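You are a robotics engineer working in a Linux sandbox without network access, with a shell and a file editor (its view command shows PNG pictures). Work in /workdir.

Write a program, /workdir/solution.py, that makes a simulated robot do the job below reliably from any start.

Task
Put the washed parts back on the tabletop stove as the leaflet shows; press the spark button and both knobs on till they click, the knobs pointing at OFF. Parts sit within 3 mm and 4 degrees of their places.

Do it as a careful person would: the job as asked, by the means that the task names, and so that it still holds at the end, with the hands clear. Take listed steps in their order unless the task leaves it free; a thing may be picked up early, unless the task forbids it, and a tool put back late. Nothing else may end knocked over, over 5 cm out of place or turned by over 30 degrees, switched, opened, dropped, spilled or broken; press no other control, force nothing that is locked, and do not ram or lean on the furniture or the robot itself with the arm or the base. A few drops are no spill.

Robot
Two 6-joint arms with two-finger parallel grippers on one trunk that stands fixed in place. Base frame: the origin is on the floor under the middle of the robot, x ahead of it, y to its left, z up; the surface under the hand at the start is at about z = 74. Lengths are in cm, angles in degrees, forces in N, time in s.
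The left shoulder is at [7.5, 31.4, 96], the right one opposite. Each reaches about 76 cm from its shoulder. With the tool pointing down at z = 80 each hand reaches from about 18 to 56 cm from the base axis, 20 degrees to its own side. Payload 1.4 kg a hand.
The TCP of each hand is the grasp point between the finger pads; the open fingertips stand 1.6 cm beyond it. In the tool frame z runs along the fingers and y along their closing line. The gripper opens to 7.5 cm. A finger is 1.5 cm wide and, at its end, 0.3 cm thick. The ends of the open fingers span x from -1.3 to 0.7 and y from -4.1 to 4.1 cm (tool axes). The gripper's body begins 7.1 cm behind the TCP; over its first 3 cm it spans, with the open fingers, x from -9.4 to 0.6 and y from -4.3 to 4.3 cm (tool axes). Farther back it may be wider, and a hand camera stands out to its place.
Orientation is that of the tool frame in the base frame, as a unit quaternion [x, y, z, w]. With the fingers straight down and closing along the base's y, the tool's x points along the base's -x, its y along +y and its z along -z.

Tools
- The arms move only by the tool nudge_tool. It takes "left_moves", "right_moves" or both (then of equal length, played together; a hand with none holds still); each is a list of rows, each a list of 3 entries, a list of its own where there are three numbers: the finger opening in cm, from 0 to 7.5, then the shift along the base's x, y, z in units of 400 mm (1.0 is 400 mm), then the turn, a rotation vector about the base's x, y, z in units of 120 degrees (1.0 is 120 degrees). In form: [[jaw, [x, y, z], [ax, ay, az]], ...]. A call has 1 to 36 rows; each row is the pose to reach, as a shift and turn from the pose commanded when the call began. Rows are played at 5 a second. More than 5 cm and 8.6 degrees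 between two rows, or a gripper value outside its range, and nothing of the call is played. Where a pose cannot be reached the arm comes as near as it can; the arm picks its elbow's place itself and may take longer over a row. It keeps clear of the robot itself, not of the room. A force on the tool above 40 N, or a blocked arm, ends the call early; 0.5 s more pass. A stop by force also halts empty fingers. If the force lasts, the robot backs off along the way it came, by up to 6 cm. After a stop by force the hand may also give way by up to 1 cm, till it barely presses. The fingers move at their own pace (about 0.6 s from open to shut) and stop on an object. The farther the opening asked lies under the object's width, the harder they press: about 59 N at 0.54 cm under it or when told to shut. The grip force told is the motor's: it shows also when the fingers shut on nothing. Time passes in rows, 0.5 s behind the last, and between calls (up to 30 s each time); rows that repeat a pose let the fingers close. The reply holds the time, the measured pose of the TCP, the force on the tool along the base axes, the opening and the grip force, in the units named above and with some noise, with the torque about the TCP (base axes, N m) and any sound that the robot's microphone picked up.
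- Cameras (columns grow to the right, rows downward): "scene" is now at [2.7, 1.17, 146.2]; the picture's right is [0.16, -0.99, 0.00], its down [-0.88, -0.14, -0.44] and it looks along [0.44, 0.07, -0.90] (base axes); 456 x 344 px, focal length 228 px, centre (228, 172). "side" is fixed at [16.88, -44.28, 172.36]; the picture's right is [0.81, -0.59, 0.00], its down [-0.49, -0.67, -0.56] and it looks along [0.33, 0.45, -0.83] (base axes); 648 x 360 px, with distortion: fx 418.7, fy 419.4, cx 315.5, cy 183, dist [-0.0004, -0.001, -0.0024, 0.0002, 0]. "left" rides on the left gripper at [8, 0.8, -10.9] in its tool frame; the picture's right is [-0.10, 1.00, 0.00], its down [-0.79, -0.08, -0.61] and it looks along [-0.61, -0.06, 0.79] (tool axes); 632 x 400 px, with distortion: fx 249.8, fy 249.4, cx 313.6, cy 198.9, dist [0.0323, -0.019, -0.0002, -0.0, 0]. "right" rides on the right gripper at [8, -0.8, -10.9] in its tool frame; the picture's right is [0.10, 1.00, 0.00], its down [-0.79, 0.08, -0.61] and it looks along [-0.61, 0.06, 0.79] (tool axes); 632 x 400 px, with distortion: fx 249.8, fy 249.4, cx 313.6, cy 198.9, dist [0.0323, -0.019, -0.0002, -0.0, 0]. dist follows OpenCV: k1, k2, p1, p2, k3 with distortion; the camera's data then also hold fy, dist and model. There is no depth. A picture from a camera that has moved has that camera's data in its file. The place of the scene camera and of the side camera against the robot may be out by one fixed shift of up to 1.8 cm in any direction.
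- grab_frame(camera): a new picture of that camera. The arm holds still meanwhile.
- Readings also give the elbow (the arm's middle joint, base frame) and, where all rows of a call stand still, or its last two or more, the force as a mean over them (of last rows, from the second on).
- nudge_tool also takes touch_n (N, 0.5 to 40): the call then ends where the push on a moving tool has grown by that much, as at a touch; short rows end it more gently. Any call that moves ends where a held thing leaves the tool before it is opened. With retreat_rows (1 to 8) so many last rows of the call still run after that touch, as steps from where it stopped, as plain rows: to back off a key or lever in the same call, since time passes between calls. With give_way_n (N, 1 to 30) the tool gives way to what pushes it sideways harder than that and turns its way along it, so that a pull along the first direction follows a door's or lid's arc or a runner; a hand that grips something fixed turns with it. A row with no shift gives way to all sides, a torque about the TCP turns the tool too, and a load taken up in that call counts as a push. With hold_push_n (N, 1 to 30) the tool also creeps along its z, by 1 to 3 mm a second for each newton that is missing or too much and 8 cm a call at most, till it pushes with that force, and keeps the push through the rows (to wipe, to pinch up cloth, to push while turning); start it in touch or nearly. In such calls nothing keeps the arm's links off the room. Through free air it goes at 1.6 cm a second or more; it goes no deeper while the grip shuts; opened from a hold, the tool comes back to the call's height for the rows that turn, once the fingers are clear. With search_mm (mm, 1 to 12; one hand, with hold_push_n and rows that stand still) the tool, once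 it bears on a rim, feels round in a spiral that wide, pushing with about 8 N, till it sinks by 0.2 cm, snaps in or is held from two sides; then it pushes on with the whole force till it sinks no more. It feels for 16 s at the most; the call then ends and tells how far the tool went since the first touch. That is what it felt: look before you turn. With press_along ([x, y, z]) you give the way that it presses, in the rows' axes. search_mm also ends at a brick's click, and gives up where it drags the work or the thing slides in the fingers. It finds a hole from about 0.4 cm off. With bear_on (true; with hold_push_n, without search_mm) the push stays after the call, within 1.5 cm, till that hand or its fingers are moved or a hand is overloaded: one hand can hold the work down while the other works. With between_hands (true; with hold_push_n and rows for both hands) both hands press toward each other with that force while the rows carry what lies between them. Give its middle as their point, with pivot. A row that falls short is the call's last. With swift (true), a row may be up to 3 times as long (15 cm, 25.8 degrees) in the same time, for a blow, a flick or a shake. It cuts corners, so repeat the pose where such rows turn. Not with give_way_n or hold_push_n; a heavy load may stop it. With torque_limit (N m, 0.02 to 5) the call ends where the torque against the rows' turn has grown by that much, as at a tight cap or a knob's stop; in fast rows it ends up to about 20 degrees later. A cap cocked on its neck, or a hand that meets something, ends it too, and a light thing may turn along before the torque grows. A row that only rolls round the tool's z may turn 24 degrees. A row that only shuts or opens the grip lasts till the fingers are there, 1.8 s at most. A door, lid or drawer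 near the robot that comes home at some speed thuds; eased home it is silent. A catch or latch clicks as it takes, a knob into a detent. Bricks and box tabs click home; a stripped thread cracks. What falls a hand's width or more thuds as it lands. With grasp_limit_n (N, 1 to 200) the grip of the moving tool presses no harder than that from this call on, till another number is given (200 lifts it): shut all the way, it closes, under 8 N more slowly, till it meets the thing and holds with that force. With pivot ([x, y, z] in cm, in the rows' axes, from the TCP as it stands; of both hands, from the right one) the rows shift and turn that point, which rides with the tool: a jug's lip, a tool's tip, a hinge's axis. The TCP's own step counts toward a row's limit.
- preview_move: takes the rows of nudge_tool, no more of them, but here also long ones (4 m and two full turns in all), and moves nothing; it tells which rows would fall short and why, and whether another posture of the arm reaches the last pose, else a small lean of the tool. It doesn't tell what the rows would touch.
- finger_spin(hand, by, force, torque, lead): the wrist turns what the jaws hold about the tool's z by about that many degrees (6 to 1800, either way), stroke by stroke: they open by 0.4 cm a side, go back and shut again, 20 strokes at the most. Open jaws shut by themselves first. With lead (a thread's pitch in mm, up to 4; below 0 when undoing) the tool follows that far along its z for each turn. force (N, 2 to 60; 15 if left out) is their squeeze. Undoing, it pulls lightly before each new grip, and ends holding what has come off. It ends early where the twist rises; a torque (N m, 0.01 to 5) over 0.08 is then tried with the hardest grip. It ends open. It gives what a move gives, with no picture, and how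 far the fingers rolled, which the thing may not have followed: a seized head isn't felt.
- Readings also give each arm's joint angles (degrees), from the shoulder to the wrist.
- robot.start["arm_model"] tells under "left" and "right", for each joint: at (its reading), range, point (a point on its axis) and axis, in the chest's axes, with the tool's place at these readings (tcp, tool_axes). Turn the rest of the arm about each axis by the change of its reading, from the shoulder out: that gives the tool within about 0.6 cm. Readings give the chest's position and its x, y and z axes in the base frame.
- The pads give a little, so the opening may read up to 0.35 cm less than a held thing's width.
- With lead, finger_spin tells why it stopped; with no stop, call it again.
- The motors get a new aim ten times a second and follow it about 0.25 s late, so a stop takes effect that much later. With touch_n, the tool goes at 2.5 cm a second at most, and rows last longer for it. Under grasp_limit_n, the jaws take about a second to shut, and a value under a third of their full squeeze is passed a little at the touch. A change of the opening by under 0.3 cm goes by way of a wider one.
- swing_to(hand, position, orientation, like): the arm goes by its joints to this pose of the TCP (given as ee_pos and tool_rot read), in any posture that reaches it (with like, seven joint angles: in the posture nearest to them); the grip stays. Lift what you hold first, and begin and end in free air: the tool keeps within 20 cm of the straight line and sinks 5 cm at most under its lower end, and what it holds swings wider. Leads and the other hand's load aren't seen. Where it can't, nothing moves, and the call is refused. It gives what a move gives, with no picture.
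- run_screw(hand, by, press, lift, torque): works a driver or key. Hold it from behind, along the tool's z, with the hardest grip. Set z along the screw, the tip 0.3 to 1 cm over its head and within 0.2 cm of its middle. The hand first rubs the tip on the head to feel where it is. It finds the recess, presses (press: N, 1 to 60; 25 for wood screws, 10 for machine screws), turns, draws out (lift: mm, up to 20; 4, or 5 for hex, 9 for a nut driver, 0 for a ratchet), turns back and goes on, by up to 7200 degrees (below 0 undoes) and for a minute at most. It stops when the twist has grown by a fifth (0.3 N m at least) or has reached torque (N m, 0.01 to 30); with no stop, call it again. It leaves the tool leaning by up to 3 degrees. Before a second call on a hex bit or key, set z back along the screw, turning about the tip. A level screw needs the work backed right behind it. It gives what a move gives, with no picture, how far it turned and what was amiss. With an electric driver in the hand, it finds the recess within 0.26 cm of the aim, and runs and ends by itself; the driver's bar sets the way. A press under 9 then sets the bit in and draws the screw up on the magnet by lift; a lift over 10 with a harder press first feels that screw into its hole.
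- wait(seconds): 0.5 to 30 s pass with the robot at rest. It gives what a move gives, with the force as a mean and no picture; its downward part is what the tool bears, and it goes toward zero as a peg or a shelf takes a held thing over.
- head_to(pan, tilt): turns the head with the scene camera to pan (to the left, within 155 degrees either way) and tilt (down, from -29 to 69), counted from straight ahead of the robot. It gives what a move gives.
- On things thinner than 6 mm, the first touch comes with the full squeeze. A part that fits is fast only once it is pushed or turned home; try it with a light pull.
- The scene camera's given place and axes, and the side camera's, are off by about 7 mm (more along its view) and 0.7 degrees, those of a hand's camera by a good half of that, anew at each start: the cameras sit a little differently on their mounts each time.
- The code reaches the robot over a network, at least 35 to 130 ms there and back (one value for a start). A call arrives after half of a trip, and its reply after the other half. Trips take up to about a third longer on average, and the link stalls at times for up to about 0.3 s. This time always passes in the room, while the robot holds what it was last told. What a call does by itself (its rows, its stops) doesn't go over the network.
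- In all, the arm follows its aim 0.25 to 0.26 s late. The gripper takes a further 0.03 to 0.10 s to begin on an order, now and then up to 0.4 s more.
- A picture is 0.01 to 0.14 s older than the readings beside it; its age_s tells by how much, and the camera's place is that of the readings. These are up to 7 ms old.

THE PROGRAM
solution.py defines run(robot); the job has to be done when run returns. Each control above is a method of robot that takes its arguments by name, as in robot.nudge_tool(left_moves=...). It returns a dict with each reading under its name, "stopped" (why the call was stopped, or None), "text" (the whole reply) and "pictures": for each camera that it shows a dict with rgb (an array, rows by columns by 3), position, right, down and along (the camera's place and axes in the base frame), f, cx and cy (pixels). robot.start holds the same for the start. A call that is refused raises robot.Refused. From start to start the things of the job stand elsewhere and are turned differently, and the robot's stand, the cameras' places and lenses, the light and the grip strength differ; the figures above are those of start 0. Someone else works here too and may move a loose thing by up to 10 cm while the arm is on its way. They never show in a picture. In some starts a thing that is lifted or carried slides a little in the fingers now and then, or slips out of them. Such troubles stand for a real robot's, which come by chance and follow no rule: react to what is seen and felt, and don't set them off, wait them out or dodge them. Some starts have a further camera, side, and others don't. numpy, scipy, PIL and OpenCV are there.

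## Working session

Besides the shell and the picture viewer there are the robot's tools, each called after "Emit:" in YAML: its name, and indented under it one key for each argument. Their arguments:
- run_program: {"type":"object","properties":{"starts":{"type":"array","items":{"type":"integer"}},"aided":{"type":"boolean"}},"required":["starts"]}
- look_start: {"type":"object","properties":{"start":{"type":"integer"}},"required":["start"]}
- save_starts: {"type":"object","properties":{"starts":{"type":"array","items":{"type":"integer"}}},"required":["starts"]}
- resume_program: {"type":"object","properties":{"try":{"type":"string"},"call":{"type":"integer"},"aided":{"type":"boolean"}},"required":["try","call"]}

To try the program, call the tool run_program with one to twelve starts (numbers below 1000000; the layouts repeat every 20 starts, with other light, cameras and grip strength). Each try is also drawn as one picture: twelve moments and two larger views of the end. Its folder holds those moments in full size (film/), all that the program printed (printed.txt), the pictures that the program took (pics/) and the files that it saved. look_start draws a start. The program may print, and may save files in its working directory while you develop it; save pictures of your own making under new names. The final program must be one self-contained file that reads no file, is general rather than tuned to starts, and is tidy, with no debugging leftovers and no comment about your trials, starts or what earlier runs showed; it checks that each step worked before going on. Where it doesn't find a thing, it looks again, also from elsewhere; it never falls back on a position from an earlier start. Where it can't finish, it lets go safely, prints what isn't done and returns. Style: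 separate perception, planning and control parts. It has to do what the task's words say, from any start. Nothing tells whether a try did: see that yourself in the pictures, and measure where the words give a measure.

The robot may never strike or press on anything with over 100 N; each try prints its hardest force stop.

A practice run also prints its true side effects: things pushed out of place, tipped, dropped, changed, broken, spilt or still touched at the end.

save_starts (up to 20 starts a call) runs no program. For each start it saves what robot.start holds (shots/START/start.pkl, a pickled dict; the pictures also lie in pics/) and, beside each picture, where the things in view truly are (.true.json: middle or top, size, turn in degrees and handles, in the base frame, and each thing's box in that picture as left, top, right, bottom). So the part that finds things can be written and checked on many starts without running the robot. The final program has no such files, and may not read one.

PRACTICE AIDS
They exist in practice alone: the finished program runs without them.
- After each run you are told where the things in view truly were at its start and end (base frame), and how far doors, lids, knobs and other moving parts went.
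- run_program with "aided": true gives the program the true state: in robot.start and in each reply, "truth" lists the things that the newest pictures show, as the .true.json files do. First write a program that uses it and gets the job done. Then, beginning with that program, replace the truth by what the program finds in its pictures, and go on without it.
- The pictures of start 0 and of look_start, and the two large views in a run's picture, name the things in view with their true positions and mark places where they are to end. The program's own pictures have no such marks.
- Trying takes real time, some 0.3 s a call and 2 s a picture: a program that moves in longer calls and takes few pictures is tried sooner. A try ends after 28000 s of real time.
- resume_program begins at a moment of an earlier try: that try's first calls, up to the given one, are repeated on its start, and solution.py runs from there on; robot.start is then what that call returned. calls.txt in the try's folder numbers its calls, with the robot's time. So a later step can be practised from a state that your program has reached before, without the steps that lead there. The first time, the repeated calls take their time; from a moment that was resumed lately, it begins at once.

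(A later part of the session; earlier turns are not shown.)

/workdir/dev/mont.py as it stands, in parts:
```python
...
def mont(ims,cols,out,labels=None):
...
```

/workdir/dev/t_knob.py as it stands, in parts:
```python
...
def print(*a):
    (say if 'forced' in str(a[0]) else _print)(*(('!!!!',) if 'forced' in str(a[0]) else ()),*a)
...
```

Emit:
run_program:
  starts: [1024,1025,1026,1027,1028,1029,1030,1031,1032,1033,1034,1035]

```text
start 1024: the program ran to its end; ended at 518 s after 359 calls; force stops 0; side effects: none; picture: runs/035_start1024/film.png
truly, at the start (base frame, cm): tabletop stove middle [42.9, 2.3, 78.3], turned -88.0 degrees; drip pan middle [55.9, 43.8, 75.3], turned -88.0 degrees; pan support middle [36.6, 42.9, 77.3], turned -88.0 degrees; large burner head middle [60.5, 29.2, 75.7], turned -88.0 degrees; large flame ring middle [50.6, -23.2, 75.2], turned -90.0 degrees; large burner cap middle [42.6, 28.5, 75.3], turned -88.0 degrees; drip pan middle [57.0, -45.1, 75.3], turned 44.0 degrees; pan support middle [38.0, -39.1, 77.3], turned 88.0 degrees; small burner head middle [59.0, -29.8, 75.7], turned 5.0 degrees; small flame ring middle [51.6, 28.9, 75.2], turned -88.0 degrees; small burner cap middle [38.7, -24.9, 75.3], turned -170.0 degrees; stove knob middle [33.9, 30.4, 76.0], turned 140.0 degrees; stove knob middle [30.4, -24.9, 76.0], turned -126.0 degrees; spark button middle [49.0, -29.0, 75.6], turned -90.0 degrees; green draining board middle [46.1, -32.2, 74.3], turned -90.0 degrees; teal draining board middle [46.7, 37.7, 74.3], turned -88.0 degrees
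truly, at the end (base frame, cm): tabletop stove middle [42.9, 2.3, 78.3], turned -88.0 degrees; drip pan middle [46.0, 11.9, 81.3], turned -109.0 degrees; pan support middle [46.0, 11.8, 83.6], turned -178.0 degrees; large burner head middle [46.0, 11.9, 82.5], turned -115.0 degrees; large flame ring middle [46.0, 11.8, 83.6], turned -29.0 degrees; large burner cap middle [46.0, 11.9, 84.4], turned -115.0 degrees; drip pan middle [46.5, -7.2, 81.3], turned 125.0 degrees; pan support middle [46.5, -7.2, 83.6], turned -178.0 degrees; small burner head middle [46.5, -7.2, 82.5], turned 27.0 degrees; small flame ring middle [46.6, -7.1, 83.6], turned 167.0 degrees; small burner cap middle [46.6, -7.2, 84.4], turned -177.0 degrees; stove knob middle [33.1, 11.5, 82.0], turned -88.0 degrees; stove knob middle [33.7, -7.5, 82.0], turned -89.0 degrees; spark button middle [33.4, 2.0, 81.6], turned -48.0 degrees; teal draining board middle [46.7, 37.7, 74.3], turned -88.0 degrees; green draining board middle [46.1, -32.2, 74.3], turned -90.0 degrees
the small flame ring has slipped from the fingers; trying again
All parts are in their places.

start 1025: the program ran to its end; ended at 624 s after 404 calls; force stops 0; side effects: none; picture: runs/035_start1025/film.png
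truly, at the start (base frame, cm): tabletop stove middle [50.2, 7.7, 78.3], turned -91.0 degrees; drip pan middle [60.6, 48.9, 75.3], turned -90.0 degrees; pan support middle [41.3, 48.9, 77.3], turned -90.0 degrees; large burner head middle [64.6, 34.2, 75.7], turned -90.0 degrees; large flame ring middle [55.6, -18.6, 75.2], turned -86.0 degrees; large burner cap middle [46.6, 34.2, 75.3], turned -90.0 degrees; drip pan middle [65.7, -32.0, 75.3], turned -14.0 degrees; pan support middle [42.3, -34.3, 77.3], turned -86.0 degrees; small burner head middle [65.6, -16.1, 75.7], turned 96.0 degrees; small flame ring middle [55.6, 34.2, 75.2], turned -90.0 degrees; small burner cap middle [47.7, -20.6, 75.3], turned 47.0 degrees; stove knob middle [34.0, 36.1, 76.0], turned -134.0 degrees; stove knob middle [34.6, -22.8, 76.0], turned 61.0 degrees; spark button middle [51.6, -26.1, 75.6], turned -86.0 degrees; teal draining board middle [51.1, 43.2, 74.3], turned -90.0 degrees; green draining board middle [51.7, -27.9, 74.3], turned -86.0 degrees
truly, at the end (base frame, cm): tabletop stove middle [50.2, 7.7, 78.3], turned -91.0 degrees; drip pan middle [53.6, 17.3, 81.3], turned -167.0 degrees; pan support middle [53.7, 17.3, 83.6], turned 179.0 degrees; large burner head middle [53.6, 17.2, 82.5], turned -111.0 degrees; large flame ring middle [53.6, 17.2, 83.6], turned -17.0 degrees; large burner cap middle [53.7, 17.2, 84.4], turned -111.0 degrees; drip pan middle [53.5, -1.9, 81.3], turned 1.0 degrees; pan support middle [53.3, -1.8, 83.6], turned -1.0 degrees; small burner head middle [53.5, -1.8, 82.5], turned 105.0 degrees; small flame ring middle [53.5, -1.8, 83.6], turned -134.0 degrees; small burner cap middle [53.4, -1.9, 84.4], turned 57.0 degrees; stove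 knob middle [40.9, 17.3, 82.0], turned -89.0 degrees; stove knob middle [40.7, -1.7, 82.0], turned -89.0 degrees; spark button middle [40.8, 7.8, 81.6], turned -47.0 degrees; teal draining board middle [51.1, 43.2, 74.3], turned -90.0 degrees; green draining board middle [51.7, -27.9, 74.3], turned -86.0 degrees
the drip pan has slipped from the fingers; trying again
All parts are in their places.

start 1026: the program ran to its end; ended at 1411 s after 959 calls; force stops 0; side effects: none; picture: runs/035_start1026/film.png
truly, at the start (base frame, cm): tabletop stove middle [45.7, 13.0, 78.3], turned -90.0 degrees; drip pan middle [55.6, 53.4, 75.3], turned -92.0 degrees; pan support middle [36.3, 54.0, 77.3], turned -92.0 degrees; large burner head middle [59.1, 38.6, 75.7], turned -92.0 degrees; large flame ring middle [46.8, -11.5, 75.2], turned -48.0 degrees; large burner cap middle [41.1, 39.2, 75.3], turned -92.0 degrees; drip pan middle [57.5, -35.3, 75.3], turned 93.0 degrees; pan support middle [34.7, -28.2, 77.3], turned 10.0 degrees; small burner head middle [59.6, -13.2, 75.7], turned -90.0 degrees; small flame ring middle [50.1, 38.9, 75.2], turned -92.0 degrees; small burner cap middle [70.6, -12.6, 74.7], turned -168.0 degrees; stove knob middle [33.7, 43.5, 76.0], turned -162.0 degrees; stove knob middle [35.7, -13.8, 76.0], turned -110.0 degrees; spark button middle [45.5, -23.7, 75.6], turned 91.0 degrees; green draining board middle [46.1, -22.2, 74.3], turned -90.0 degrees; teal draining board middle [45.9, 48.0, 74.3], turned -92.0 degrees
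truly, at the end (base frame, cm): tabletop stove middle [45.7, 13.0, 78.3], turned -90.0 degrees; drip pan middle [49.0, 22.5, 81.3], turned -98.0 degrees; pan support middle [49.0, 22.4, 83.6], turned 180.0 degrees; large burner head middle [49.0, 22.4, 82.5], turned -122.0 degrees; large flame ring middle [49.0, 22.5, 83.6], turned -38.0 degrees; large burner cap middle [49.1, 22.5, 84.4], turned -112.0 degrees; drip pan middle [49.1, 3.4, 81.3], turned 172.0 degrees; pan support middle [49.0, 3.5, 83.6], turned 0.0 degrees; small burner head middle [49.1, 3.5, 82.5], turned -71.0 degrees; small flame ring middle [49.1, 3.5, 83.6], turned -133.0 degrees; small burner cap middle [49.0, 3.5, 84.4], turned 128.0 degrees; stove knob middle [36.2, 22.5, 82.0], turned -89.0 degrees; stove knob middle [36.2, 3.5, 82.0], turned -91.0 degrees; spark button middle [37.4, 7.7, 81.7], turned -145.0 degrees; teal draining board middle [45.9, 48.0, 74.3], turned -92.0 degrees; green draining board middle [46.1, -22.2, 74.3], turned -90.0 degrees
the drip pan has slipped from the fingers; trying again
the small burner cap has slipped from the fingers; trying again
the spark button has slipped from the fingers; trying again
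the fingers did not shut on the spark button; trying again
the spark button is not where it was; trying again
the spark button does not go home; trying again
the spark button does not go home; trying again
the spark button does not go home; trying again
the spark button does not go home; trying again
the spark button does not go home; trying again
the spark button does not go home; trying again
the spark button does not go home; trying again
Not done: spark button.

start 1027: the program ran to its end; ended at 561 s after 374 calls; force stops 0; side effects: none; picture: runs/035_start1027/film.png
truly, at the start (base frame, cm): tabletop stove middle [40.6, 8.0, 78.3], turned -90.0 degrees; drip pan middle [50.6, 48.9, 75.3], turned -90.0 degrees; pan support middle [31.3, 48.9, 77.3], turned -90.0 degrees; large burner head middle [54.6, 34.2, 75.7], turned -90.0 degrees; large flame ring middle [45.6, -18.2, 75.2], turned -90.0 degrees; large burner cap middle [36.6, 34.2, 75.3], turned -90.0 degrees; drip pan middle [61.2, -33.6, 75.1], turned 57.0 degrees; pan support middle [37.0, -37.9, 77.3], turned 62.0 degrees; small burner head middle [55.3, -14.7, 75.7], turned 8.0 degrees; small flame ring middle [45.6, 34.2, 75.2], turned -90.0 degrees; small burner cap middle [34.8, -15.6, 75.3], turned -143.0 degrees; stove knob middle [29.3, 37.8, 76.0], turned 93.0 degrees; stove knob middle [24.2, -18.2, 76.0], turned -120.0 degrees; spark button middle [41.1, -25.4, 75.6], turned -90.0 degrees; green draining board middle [41.1, -27.2, 74.3], turned -90.0 degrees; teal draining board middle [41.1, 43.2, 74.3], turned -90.0 degrees
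truly, at the end (base frame, cm): tabletop stove middle [40.6, 8.0, 78.3], turned -90.0 degrees; drip pan middle [44.0, 17.6, 81.3], turned -125.0 degrees; pan support middle [43.9, 17.5, 83.6], turned -180.0 degrees; large burner head middle [44.0, 17.6, 82.5], turned -80.0 degrees; large flame ring middle [44.0, 17.5, 83.6], turned -10.0 degrees; large burner cap middle [44.0, 17.5, 84.4], turned -130.0 degrees; drip pan middle [44.0, -1.6, 81.3], turned 39.0 degrees; pan support middle [44.1, -1.5, 83.6], turned 90.0 degrees; small burner head middle [44.0, -1.6, 82.5], turned 69.0 degrees; small flame ring middle [44.0, -1.6, 83.6], turned -130.0 degrees; small burner cap middle [44.0, -1.6, 84.4], turned 157.0 degrees; stove knob middle [31.2, 17.5, 82.0], turned -89.0 degrees; stove knob middle [31.2, -1.5, 82.0], turned -90.0 degrees; spark button middle [31.2, 8.0, 81.6], turned -40.0 degrees; teal draining board middle [41.1, 43.2, 74.3], turned -90.0 degrees; green draining board middle [41.1, -27.2, 74.3], turned -90.0 degrees
All parts are in their places.

start 1028: the program ran to its end; ended at 564 s after 387 calls; force stops 0; side effects: none; picture: runs/035_start1028/film.png
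truly, at the start (base frame, cm): tabletop stove middle [40.6, 8.0, 78.3], turned -90.0 degrees; drip pan middle [50.6, 48.9, 75.3], turned -90.0 degrees; pan support middle [31.3, 48.9, 77.3], turned -90.0 degrees; large burner head middle [54.6, 34.2, 75.7], turned -90.0 degrees; large flame ring middle [43.0, -38.9, 75.2], turned 28.0 degrees; large burner cap middle [36.6, 34.2, 75.3], turned -90.0 degrees; drip pan middle [60.2, -35.0, 75.2], turned -61.0 degrees; pan support middle [28.7, -29.4, 77.3], turned -5.0 degrees; small burner head middle [58.4, -17.4, 75.7], turned -176.0 degrees; small flame ring middle [45.6, 34.2, 75.2], turned -90.0 degrees; small burner cap middle [46.1, -22.5, 75.3], turned -83.0 degrees; stove knob middle [24.0, 35.0, 76.0], turned 66.0 degrees; stove knob middle [38.2, -14.9, 76.0], turned -120.0 degrees; spark button middle [41.1, -30.0, 75.6], turned 102.0 degrees; green draining board middle [41.1, -27.2, 74.3], turned -90.0 degrees; teal draining board middle [41.1, 43.2, 74.3], turned -90.0 degrees
truly, at the end (base frame, cm): tabletop stove middle [40.6, 8.0, 78.3], turned -90.0 degrees; drip pan middle [44.0, 17.6, 81.3], turned -124.0 degrees; pan support middle [44.0, 17.5, 83.6], turned 180.0 degrees; large burner head middle [44.0, 17.6, 82.5], turned -110.0 degrees; large flame ring middle [44.0, 17.5, 83.6], turned 118.0 degrees; large burner cap middle [44.1, 17.5, 84.4], turned -110.0 degrees; drip pan middle [44.0, -1.5, 81.3], turned -72.0 degrees; pan support middle [44.1, -1.5, 83.6], turned 0.0 degrees; small burner head middle [44.0, -1.5, 82.5], turned -144.0 degrees; small flame ring middle [43.9, -1.5, 83.6], turned -129.0 degrees; small burner cap middle [44.0, -1.6, 84.4], turned -52.0 degrees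; stove knob middle [31.2, 17.5, 82.0], turned -89.0 degrees; stove knob middle [31.2, -1.5, 82.0], turned -91.0 degrees; spark button middle [31.2, 8.0, 81.6], turned 162.0 degrees; teal draining board middle [41.1, 43.2, 74.3], turned -90.0 degrees; green draining board middle [41.1, -27.2, 74.3], turned -90.0 degrees
All parts are in their places.

start 1029: the program ran to its end; ended at 527 s after 362 calls; force stops 0; side effects: none; picture: runs/035_start1029/film.png
truly, at the start (base frame, cm): tabletop stove middle [45.7, 2.4, 78.3], turned -91.0 degrees; drip pan middle [55.6, 43.9, 75.3], turned -90.0 degrees; pan support middle [36.3, 43.9, 77.3], turned -90.0 degrees; large burner head middle [59.6, 29.2, 75.7], turned -90.0 degrees; large flame ring middle [50.6, -23.2, 75.2], turned -90.0 degrees; large burner cap middle [41.6, 29.2, 75.3], turned -90.0 degrees; drip pan middle [60.1, -46.2, 75.3], turned 173.0 degrees; pan support middle [35.6, -47.1, 77.2], turned 174.0 degrees; small burner head middle [70.6, -27.8, 75.1], turned 163.0 degrees; small flame ring middle [50.6, 29.2, 75.2], turned -90.0 degrees; small burner cap middle [39.7, -27.1, 75.3], turned 87.0 degrees; stove knob middle [33.2, 31.0, 76.0], turned 5.0 degrees; stove knob middle [31.0, -25.6, 76.0], turned -64.0 degrees; spark button middle [49.0, -30.7, 75.6], turned 0.0 degrees; green draining board middle [46.1, -32.2, 74.3], turned -90.0 degrees; teal draining board middle [46.1, 38.2, 74.3], turned -90.0 degrees
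truly, at the end (base frame, cm): tabletop stove middle [45.7, 2.4, 78.3], turned -91.0 degrees; drip pan middle [49.1, 11.9, 81.3], turned -112.0 degrees; pan support middle [49.1, 11.8, 83.6], turned 179.0 degrees; large burner head middle [49.2, 11.9, 82.5], turned -112.0 degrees; large flame ring middle [49.2, 11.8, 83.6], turned 37.0 degrees; large burner cap middle [49.2, 11.9, 84.4], turned -111.0 degrees; drip pan middle [48.8, -7.2, 81.3], turned -91.0 degrees; pan support middle [48.8, -7.0, 83.6], turned -91.0 degrees; small burner head middle [48.9, -7.1, 82.5], turned -168.0 degrees; small flame ring middle [48.9, -7.1, 83.6], turned -132.0 degrees; small burner cap middle [48.8, -7.2, 84.4], turned 125.0 degrees; stove knob middle [36.4, 12.1, 82.0], turned -90.0 degrees; stove knob middle [36.0, -6.9, 82.0], turned -92.0 degrees; spark button middle [36.2, 2.6, 81.6], turned 48.0 degrees; teal draining board middle [46.1, 38.2, 74.3], turned -90.0 degrees; green draining board middle [46.1, -32.2, 74.3], turned -90.0 degrees
All parts are in their places.

start 1030: the program ran to its end; ended at 755 s after 495 calls; force stops 0; side effects: none; picture: runs/035_start1030/film.png
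truly, at the start (base frame, cm): tabletop stove middle [50.7, 8.0, 78.3], turned -90.0 degrees; drip pan middle [61.9, 48.2, 75.3], turned -89.0 degrees; pan support middle [42.6, 48.0, 77.3], turned -89.0 degrees; large burner head middle [66.0, 33.5, 75.7], turned -89.0 degrees; large flame ring middle [52.2, -17.0, 75.2], turned -122.0 degrees; large burner cap middle [48.0, 33.3, 75.3], turned -89.0 degrees; drip pan middle [73.1, -30.2, 75.1], turned -151.0 degrees; pan support middle [41.4, -33.9, 77.3], turned -87.0 degrees; small burner head middle [68.5, -3.5, 75.1], turned -5.0 degrees; small flame ring middle [57.0, 33.4, 75.2], turned -89.0 degrees; small burner cap middle [43.3, -16.4, 75.3], turned -46.0 degrees; stove knob middle [39.0, 33.3, 76.0], turned -89.0 degrees; stove knob middle [33.7, -22.9, 76.0], turned -74.0 degrees; spark button middle [50.8, -25.8, 75.6], turned -87.0 degrees; green draining board middle [50.9, -27.6, 74.3], turned -87.0 degrees; teal draining board middle [52.4, 42.4, 74.3], turned -89.0 degrees
truly, at the end (base frame, cm): tabletop stove middle [50.7, 8.0, 78.3], turned -90.0 degrees; drip pan middle [53.9, 17.5, 81.3], turned -83.0 degrees; pan support middle [54.0, 17.5, 83.6], turned -90.0 degrees; large burner head middle [54.0, 17.5, 82.5], turned -89.0 degrees; large flame ring middle [54.1, 17.5, 83.6], turned -102.0 degrees; large burner cap middle [54.1, 17.5, 84.4], turned -149.0 degrees; drip pan middle [54.0, -1.6, 81.3], turned -167.0 degrees; pan support middle [53.9, -1.5, 83.6], turned 90.0 degrees; small burner head middle [53.9, -1.4, 82.5], turned 24.0 degrees; small flame ring middle [53.9, -1.4, 83.6], turned -119.0 degrees; small burner cap middle [54.0, -1.4, 84.4], turned -46.0 degrees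; stove knob middle [41.2, 17.5, 82.0], turned -89.0 degrees; stove knob middle [41.2, -1.5, 82.0], turned -91.0 degrees; spark button middle [41.2, 8.0, 81.6], turned -36.0 degrees; teal draining board middle [52.4, 42.3, 74.3], turned -89.0 degrees; green draining board middle [50.9, -27.6, 74.3], turned -87.0 degrees
the fingers did not get round the pan support; trying again
All parts are in their places.

start 1031: the program ran to its end; ended at 603 s after 392 calls; force stops 0; side effects: none; picture: runs/035_start1031/film.png
truly, at the start (base frame, cm): tabletop stove middle [40.7, 8.0, 78.3], turned -90.0 degrees; drip pan middle [51.6, 48.0, 75.3], turned -92.0 degrees; pan support middle [32.3, 48.7, 77.3], turned -92.0 degrees; large burner head middle [55.1, 33.2, 75.7], turned -92.0 degrees; large flame ring middle [45.6, -18.2, 75.2], turned -90.0 degrees; large burner cap middle [37.1, 33.8, 75.3], turned -92.0 degrees; drip pan middle [58.8, -33.7, 75.3], turned -156.0 degrees; pan support middle [31.3, -32.9, 77.3], turned -90.0 degrees; small burner head middle [43.0, -34.4, 75.7], turned 94.0 degrees; small flame ring middle [46.1, 33.5, 75.2], turned -92.0 degrees; small burner cap middle [60.5, -20.3, 74.7], turned 1.0 degrees; stove knob middle [24.6, 31.0, 76.0], turned 147.0 degrees; stove knob middle [28.8, -14.5, 76.0], turned 97.0 degrees; spark button middle [44.9, -29.3, 75.6], turned 71.0 degrees; green draining board middle [41.1, -27.2, 74.3], turned -90.0 degrees; teal draining board middle [41.9, 42.7, 74.3], turned -92.0 degrees
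truly, at the end (base frame, cm): tabletop stove middle [40.7, 8.0, 78.3], turned -90.0 degrees; drip pan middle [44.0, 17.5, 81.3], turned -111.0 degrees; pan support middle [44.0, 17.5, 83.6], turned 180.0 degrees; large burner head middle [43.9, 17.5, 82.5], turned -162.0 degrees; large flame ring middle [43.9, 17.5, 83.6], turned -13.0 degrees; large burner cap middle [43.9, 17.6, 84.4], turned -122.0 degrees; drip pan middle [44.0, -1.5, 81.3], turned -164.0 degrees; pan support middle [44.1, -1.5, 83.6], turned 0.0 degrees; small burner head middle [44.1, -1.5, 82.5], turned 94.0 degrees; small flame ring middle [44.1, -1.5, 83.6], turned -142.0 degrees; small burner cap middle [44.1, -1.4, 84.4], turned 30.0 degrees; stove knob middle [31.2, 17.5, 82.0], turned -89.0 degrees; stove knob middle [31.2, -1.5, 82.0], turned -88.0 degrees; spark button middle [31.2, 8.0, 81.6], turned 130.0 degrees; teal draining board middle [41.9, 42.7, 74.3], turned -92.0 degrees; green draining board middle [41.1, -27.2, 74.3], turned -90.0 degrees
the large burner head is not where it was; trying again
the stove knob has slipped from the fingers; trying again
All parts are in their places.

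start 1032: the program ran to its end; ended at 610 s after 393 calls; force stops 0; side effects: none; picture: runs/035_start1032/film.png
truly, at the start (base frame, cm): tabletop stove middle [50.6, 18.0, 78.3], turned -90.0 degrees; drip pan middle [60.6, 58.9, 75.3], turned -90.0 degrees; pan support middle [41.3, 58.9, 77.3], turned -90.0 degrees; large burner head middle [64.6, 44.2, 75.7], turned -90.0 degrees; large flame ring middle [54.3, -6.5, 75.2], turned 69.0 degrees; large burner cap middle [46.6, 44.2, 75.3], turned -90.0 degrees; drip pan middle [65.2, -30.5, 75.3], turned -16.0 degrees; pan support middle [39.9, -31.8, 77.2], turned 80.0 degrees; small burner head middle [67.2, -17.2, 75.7], turned 27.0 degrees; small flame ring middle [55.6, 44.2, 75.2], turned -90.0 degrees; small burner cap middle [44.0, -11.0, 75.3], turned 136.0 degrees; stove knob middle [37.6, 44.2, 76.0], turned -90.0 degrees; stove knob middle [35.9, -5.9, 76.0], turned 25.0 degrees; spark button middle [43.9, -17.7, 75.6], turned -58.0 degrees; teal draining board middle [51.1, 53.2, 74.3], turned -90.0 degrees; green draining board middle [51.1, -17.2, 74.3], turned -90.0 degrees
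truly, at the end (base frame, cm): tabletop stove middle [50.6, 18.0, 78.3], turned -90.0 degrees; drip pan middle [54.1, 27.5, 81.3], turned -89.0 degrees; pan support middle [54.0, 27.5, 83.6], turned -180.0 degrees; large burner head middle [54.1, 27.6, 82.5], turned -90.0 degrees; large flame ring middle [54.1, 27.5, 83.6], turned 79.0 degrees; large burner cap middle [54.0, 27.6, 84.4], turned -178.0 degrees; drip pan middle [54.1, 8.4, 81.3], turned -1.0 degrees; pan support middle [54.0, 8.5, 83.6], turned -180.0 degrees; small burner head middle [54.0, 8.6, 82.5], turned 90.0 degrees; small flame ring middle [54.1, 8.6, 83.6], turned -126.0 degrees; small burner cap middle [54.1, 8.5, 84.4], turned 156.0 degrees; stove knob middle [41.2, 27.5, 82.0], turned -89.0 degrees; stove knob middle [41.2, 8.5, 82.0], turned -91.0 degrees; spark button middle [41.2, 18.0, 81.6], turned -8.0 degrees; teal draining board middle [51.1, 53.2, 74.3], turned -90.0 degrees
the small burner head has slipped from the fingers; trying again
the large burner cap has slipped from the fingers; trying again
All parts are in their places.

start 1033: the program ran to its end; ended at 533 s after 362 calls; force stops 0; side effects: none; picture: runs/035_start1033/film.png
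truly, at the start (base frame, cm): tabletop stove middle [35.6, 3.0, 78.3], turned -90.0 degrees; drip pan middle [46.8, 44.0, 75.3], turned -89.0 degrees; pan support middle [27.5, 43.6, 77.3], turned -89.0 degrees; large burner head middle [51.2, 29.4, 75.7], turned -89.0 degrees; large flame ring middle [29.1, -24.2, 75.2], turned -125.0 degrees; large burner cap middle [33.2, 29.1, 75.3], turned -89.0 degrees; drip pan middle [44.2, -39.2, 75.3], turned -92.0 degrees; pan support middle [27.9, -46.8, 77.3], turned 84.0 degrees; small burner head middle [57.6, -35.9, 75.1], turned 126.0 degrees; small flame ring middle [42.2, 29.2, 75.2], turned -89.0 degrees; small burner cap middle [21.3, -20.2, 75.3], turned 79.0 degrees; stove knob middle [24.5, 31.6, 76.0], turned -10.0 degrees; stove knob middle [21.0, -26.9, 76.0], turned -72.0 degrees; spark button middle [35.0, -31.4, 75.6], turned -92.0 degrees; green draining board middle [34.9, -33.2, 74.3], turned -92.0 degrees; teal draining board middle [37.5, 38.1, 74.3], turned -89.0 degrees
truly, at the end (base frame, cm): tabletop stove middle [35.6, 3.0, 78.3], turned -90.0 degrees; drip pan middle [39.0, 12.6, 81.3], turned -144.0 degrees; pan support middle [39.1, 12.6, 83.6], turned -180.0 degrees; large burner head middle [39.0, 12.6, 82.5], turned -139.0 degrees; large flame ring middle [39.0, 12.5, 83.6], turned -136.0 degrees; large burner cap middle [39.0, 12.5, 84.4], turned -109.0 degrees; drip pan middle [38.9, -6.5, 81.3], turned -39.0 degrees; pan support middle [38.9, -6.5, 83.6], turned -180.0 degrees; small burner head middle [39.0, -6.5, 82.5], turned -142.0 degrees; small flame ring middle [39.0, -6.5, 83.6], turned -139.0 degrees; small burner cap middle [39.0, -6.5, 84.4], turned 99.0 degrees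; stove knob middle [26.2, 12.5, 82.0], turned -89.0 degrees; stove knob middle [26.2, -6.5, 82.0], turned -90.0 degrees; spark button middle [26.2, 3.0, 81.6], turned -43.0 degrees; teal draining board middle [37.5, 38.1, 74.3], turned -89.0 degrees; green draining board middle [34.9, -33.1, 74.3], turned -92.0 degrees
the drip pan is not where it was; trying again
the small burner head has slipped from the fingers; trying again
All parts are in their places.

start 1034: the program ran to its end; ended at 737 s after 554 calls; force stops 0; side effects: none; picture: runs/035_start1034/film.png
truly, at the start (base frame, cm): tabletop stove middle [45.6, 8.0, 78.3], turned -90.0 degrees; drip pan middle [55.6, 48.9, 75.3], turned -90.0 degrees; pan support middle [36.3, 48.9, 77.3], turned -90.0 degrees; large burner head middle [59.6, 34.2, 75.7], turned -90.0 degrees; large flame ring middle [50.8, -16.8, 75.2], turned -18.0 degrees; large burner cap middle [41.6, 34.2, 75.3], turned -90.0 degrees; drip pan middle [58.5, -34.4, 75.3], turned -13.0 degrees; pan support middle [34.7, -36.6, 77.3], turned 16.0 degrees; small burner head middle [64.9, -18.4, 75.5], turned -46.0 degrees; small flame ring middle [50.6, 34.2, 75.2], turned -90.0 degrees; small burner cap middle [41.6, -18.2, 75.3], turned -90.0 degrees; stove knob middle [28.9, 36.0, 76.0], turned 167.0 degrees; stove knob middle [34.4, -16.7, 76.0], turned 18.0 degrees; spark button middle [46.1, -25.4, 75.6], turned -90.0 degrees; teal draining board middle [46.1, 43.2, 74.3], turned -90.0 degrees; green draining board middle [46.1, -27.2, 74.3], turned -90.0 degrees
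truly, at the end (base frame, cm): tabletop stove middle [45.6, 8.0, 78.3], turned -90.0 degrees; drip pan middle [48.9, 17.5, 81.3], turned -95.0 degrees; pan support middle [49.1, 17.5, 83.6], turned 180.0 degrees; large burner head middle [49.0, 17.5, 82.5], turned -120.0 degrees; large flame ring middle [49.0, 17.5, 83.6], turned 87.0 degrees; large burner cap middle [49.0, 17.5, 84.4], turned -120.0 degrees; drip pan middle [48.9, -1.5, 81.3], turned 24.0 degrees; pan support middle [48.8, -1.6, 83.6], turned 90.0 degrees; small burner head middle [49.0, -1.5, 82.5], turned -16.0 degrees; small flame ring middle [48.9, -1.5, 83.6], turned -133.0 degrees; small burner cap middle [48.8, -1.5, 84.4], turned -80.0 degrees; stove knob middle [36.2, 17.5, 82.0], turned -89.0 degrees; stove knob middle [36.2, -1.5, 82.0], turned -91.0 degrees; spark button middle [36.2, 8.0, 81.6], turned -50.0 degrees; teal draining board middle [46.1, 43.2, 74.3], turned -90.0 degrees; green draining board middle [46.1, -27.2, 74.3], turned -90.0 degrees
the left stove knob does not go home; trying again
the left stove knob does not go home; trying again
the stove knob has slipped from the fingers; trying again
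All parts are in their places.

start 1035: the program ran to its end; ended at 528 s after 356 calls; force stops 0; side effects: none; picture: runs/035_start1035/film.png
truly, at the start (base frame, cm): tabletop stove middle [45.7, 8.0, 78.3], turned -90.0 degrees; drip pan middle [55.6, 48.9, 75.3], turned -90.0 degrees; pan support middle [36.3, 48.9, 77.3], turned -90.0 degrees; large burner head middle [59.6, 34.2, 75.7], turned -90.0 degrees; large flame ring middle [50.6, -18.2, 75.2], turned -90.0 degrees; large burner cap middle [41.6, 34.2, 75.3], turned -90.0 degrees; drip pan middle [54.0, -37.7, 75.3], turned 10.0 degrees; pan support middle [36.3, -32.9, 77.3], turned -90.0 degrees; small burner head middle [69.3, -30.0, 75.1], turned 126.0 degrees; small flame ring middle [50.6, 34.2, 75.2], turned -90.0 degrees; small burner cap middle [41.6, -18.2, 75.3], turned -90.0 degrees; stove knob middle [33.1, 36.7, 76.0], turned 137.0 degrees; stove knob middle [27.9, -19.1, 75.9], turned 14.0 degrees; spark button middle [36.5, -20.8, 75.6], turned -16.0 degrees; green draining board middle [46.1, -27.2, 74.3], turned -90.0 degrees; teal draining board middle [46.1, 43.2, 74.3], turned -90.0 degrees
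truly, at the end (base frame, cm): tabletop stove middle [45.7, 8.0, 78.3], turned -90.0 degrees; drip pan middle [49.1, 17.4, 81.3], turned -158.0 degrees; pan support middle [49.0, 17.4, 83.6], turned 180.0 degrees; large burner head middle [49.0, 17.4, 82.5], turned -110.0 degrees; large flame ring middle [49.0, 17.4, 83.6], turned -1.0 degrees; large burner cap middle [49.0, 17.4, 84.4], turned -111.0 degrees; drip pan middle [49.0, -1.6, 81.3], turned 14.0 degrees; pan support middle [49.0, -1.6, 83.6], turned 0.0 degrees; small burner head middle [49.0, -1.5, 82.5], turned 156.0 degrees; small flame ring middle [49.0, -1.4, 83.6], turned -131.0 degrees; small burner cap middle [49.0, -1.5, 84.4], turned -80.0 degrees; stove knob middle [36.2, 17.5, 82.0], turned -89.0 degrees; stove knob middle [36.2, -1.5, 82.0], turned -91.0 degrees; spark button middle [36.2, 8.0, 81.6], turned 24.0 degrees; teal draining board middle [46.1, 43.2, 74.3], turned -90.0 degrees; green draining board middle [46.1, -27.2, 74.3], turned -90.0 degrees
All parts are in their places.
```

View /workdir/runs/035_start1026/film.png

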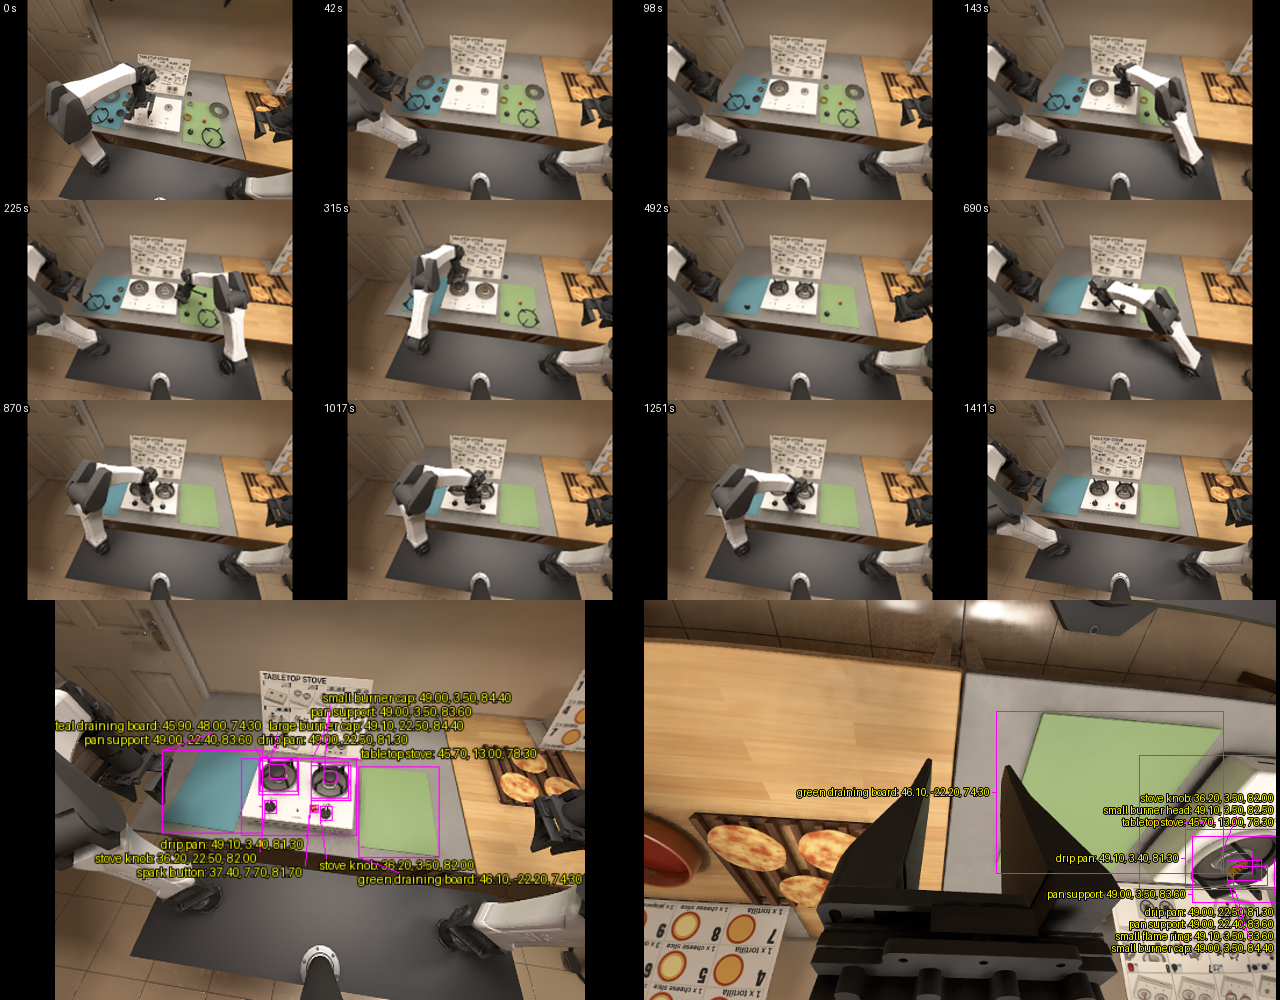

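```bash
cd /workdir && mkdir -p dev/old/src_035 && cp src/*.py dev/old/src_035/ && cp solution.py dev/old/solution_035.py && ls runs/035_start1026 runs/035_start1026/pics | head -30; ls runs/035_start1026/pics | wc -l; sed -n 1,5p runs/035_start1026/calls.txt | cut -c1-300; python dev/rings.py runs/035_start1024 2>&1 | tail -3; cat dev/rings.py | head -30
```

```text
runs/035_start1026:
calls.txt
film
film.png
pics
printed.txt
solution.py

runs/035_start1026/pics:
000_left.json
000_left.png
000_right.json
000_right.png
000_scene.json
000_scene.png
000_side.json
000_side.png
001_left.json
001_left.png
002_right.json
002_right.png
003_left.json
003_left.png
005_right.json
005_right.png
009_scene.json
009_scene.png
013_right.json
013_right.png
016_right.json
742
1 0.1 s grab_frame
2 0.1 s grab_frame
3 0.2 s grab_frame
4 3.7 s nudge_tool
5 3.8 s grab_frame
  File "/workdir/dev/mont.py", line 3, in mont
    h=max(i.shape[0] for i in ims);w=max(i.shape[1] for i in ims)
ValueError: max() iterable argument is empty
"""crops of the brass rings in the last close hand pictures that show them uncovered, for clean runs"""
import sys,glob,cv2,numpy as np,json
sys.path.insert(0,'/workdir/dev'); from mont import mont
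ims=[];lab=[]
for run in sys.argv[1:]:
    c=[]
    for f in sorted(glob.glob(f'/workdir/runs/{run}/pics/*.png'),key=lambda f:int(f.split('/')[-1].split('_')[0])):
        if 'left' not in f and 'right' not in f: continue
        im=cv2.imread(f); w=im[120:260,230:400].astype(float)+5; b,g,r=w.transpose(2,0,1)
        brass=((b/g<.62)&(g/r>.6)&(g/r<.95)).mean()
        c.append((f,brass,im))
    on=[i for i,x in enumerate(c) if .08<x[1]<.6]; ends=[i for i in on if i+1 not in on and i-1 in on and i-2 in on][-4:]
    for i in ends:
        for j in (i,):
            ims.append(cv2.resize(c[j][2][90:290,215:415][::-1,::-1],None,fx=1.6,fy=1.6,interpolation=cv2.INTER_CUBIC)); lab.append(run[9:]+' '+c[j][0].split('/')[-1][:-4])
mont(ims,4,'/workdir/v/a.png',lab)
```

```bash
cd /workdir && cat > dev/redcrop.py <<'E'
"""crops round the red button in a clean run's hand pictures"""
import sys,glob,cv2,numpy as np
sys.path.insert(0,'/workdir/dev'); from mont import mont
run,k0,k1,step=sys.argv[1],int(sys.argv[2]),int(sys.argv[3]),int(sys.argv[4])
ims=[];lab=[]
for f in sorted(glob.glob(f'/workdir/runs/{run}/pics/*.png'),key=lambda f:int(f.split('/')[-1].split('_')[0])):
    k=int(f.split('/')[-1].split('_')[0])
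    if not k0<=k<=k1 or ('left' not in f and 'right' not in f): continue
    im=cv2.imread(f); b,g,r=(im.astype(float)+5).transpose(2,0,1)
    m=((r/g>2.3)&(r/b>2.3)&(r>60)).astype(np.uint8)
    n,l,st,c=cv2.connectedComponentsWithStats(m)
    if n<2: continue
    d=np.hypot(*(c[1:]-(316,200)).T); i=1+np.argmax(st[1:,4]*(d<170))
    if st[i,4]<60: continue
    x,y=c[i].astype(int); p=cv2.copyMakeBorder(im,60,60,60,60,cv2.BORDER_CONSTANT)
    ims.append(cv2.resize(p[y:y+120,x:x+120][::-1,::-1],None,fx=2,fy=2,interpolation=cv2.INTER_CUBIC)); lab.append(f.split('/')[-1][:-4])
print(len(ims))
mont(ims[::step][:30],6,'/workdir/v/a.png',lab[::step][:30])
E
python dev/redcrop.py 035_start1026 405 560 2; python dev/rings.py 035_start1024; cp v/a.png v/b.png; python dev/redcrop.py 035_start1026 405 560 2
```

```text
58
58
```

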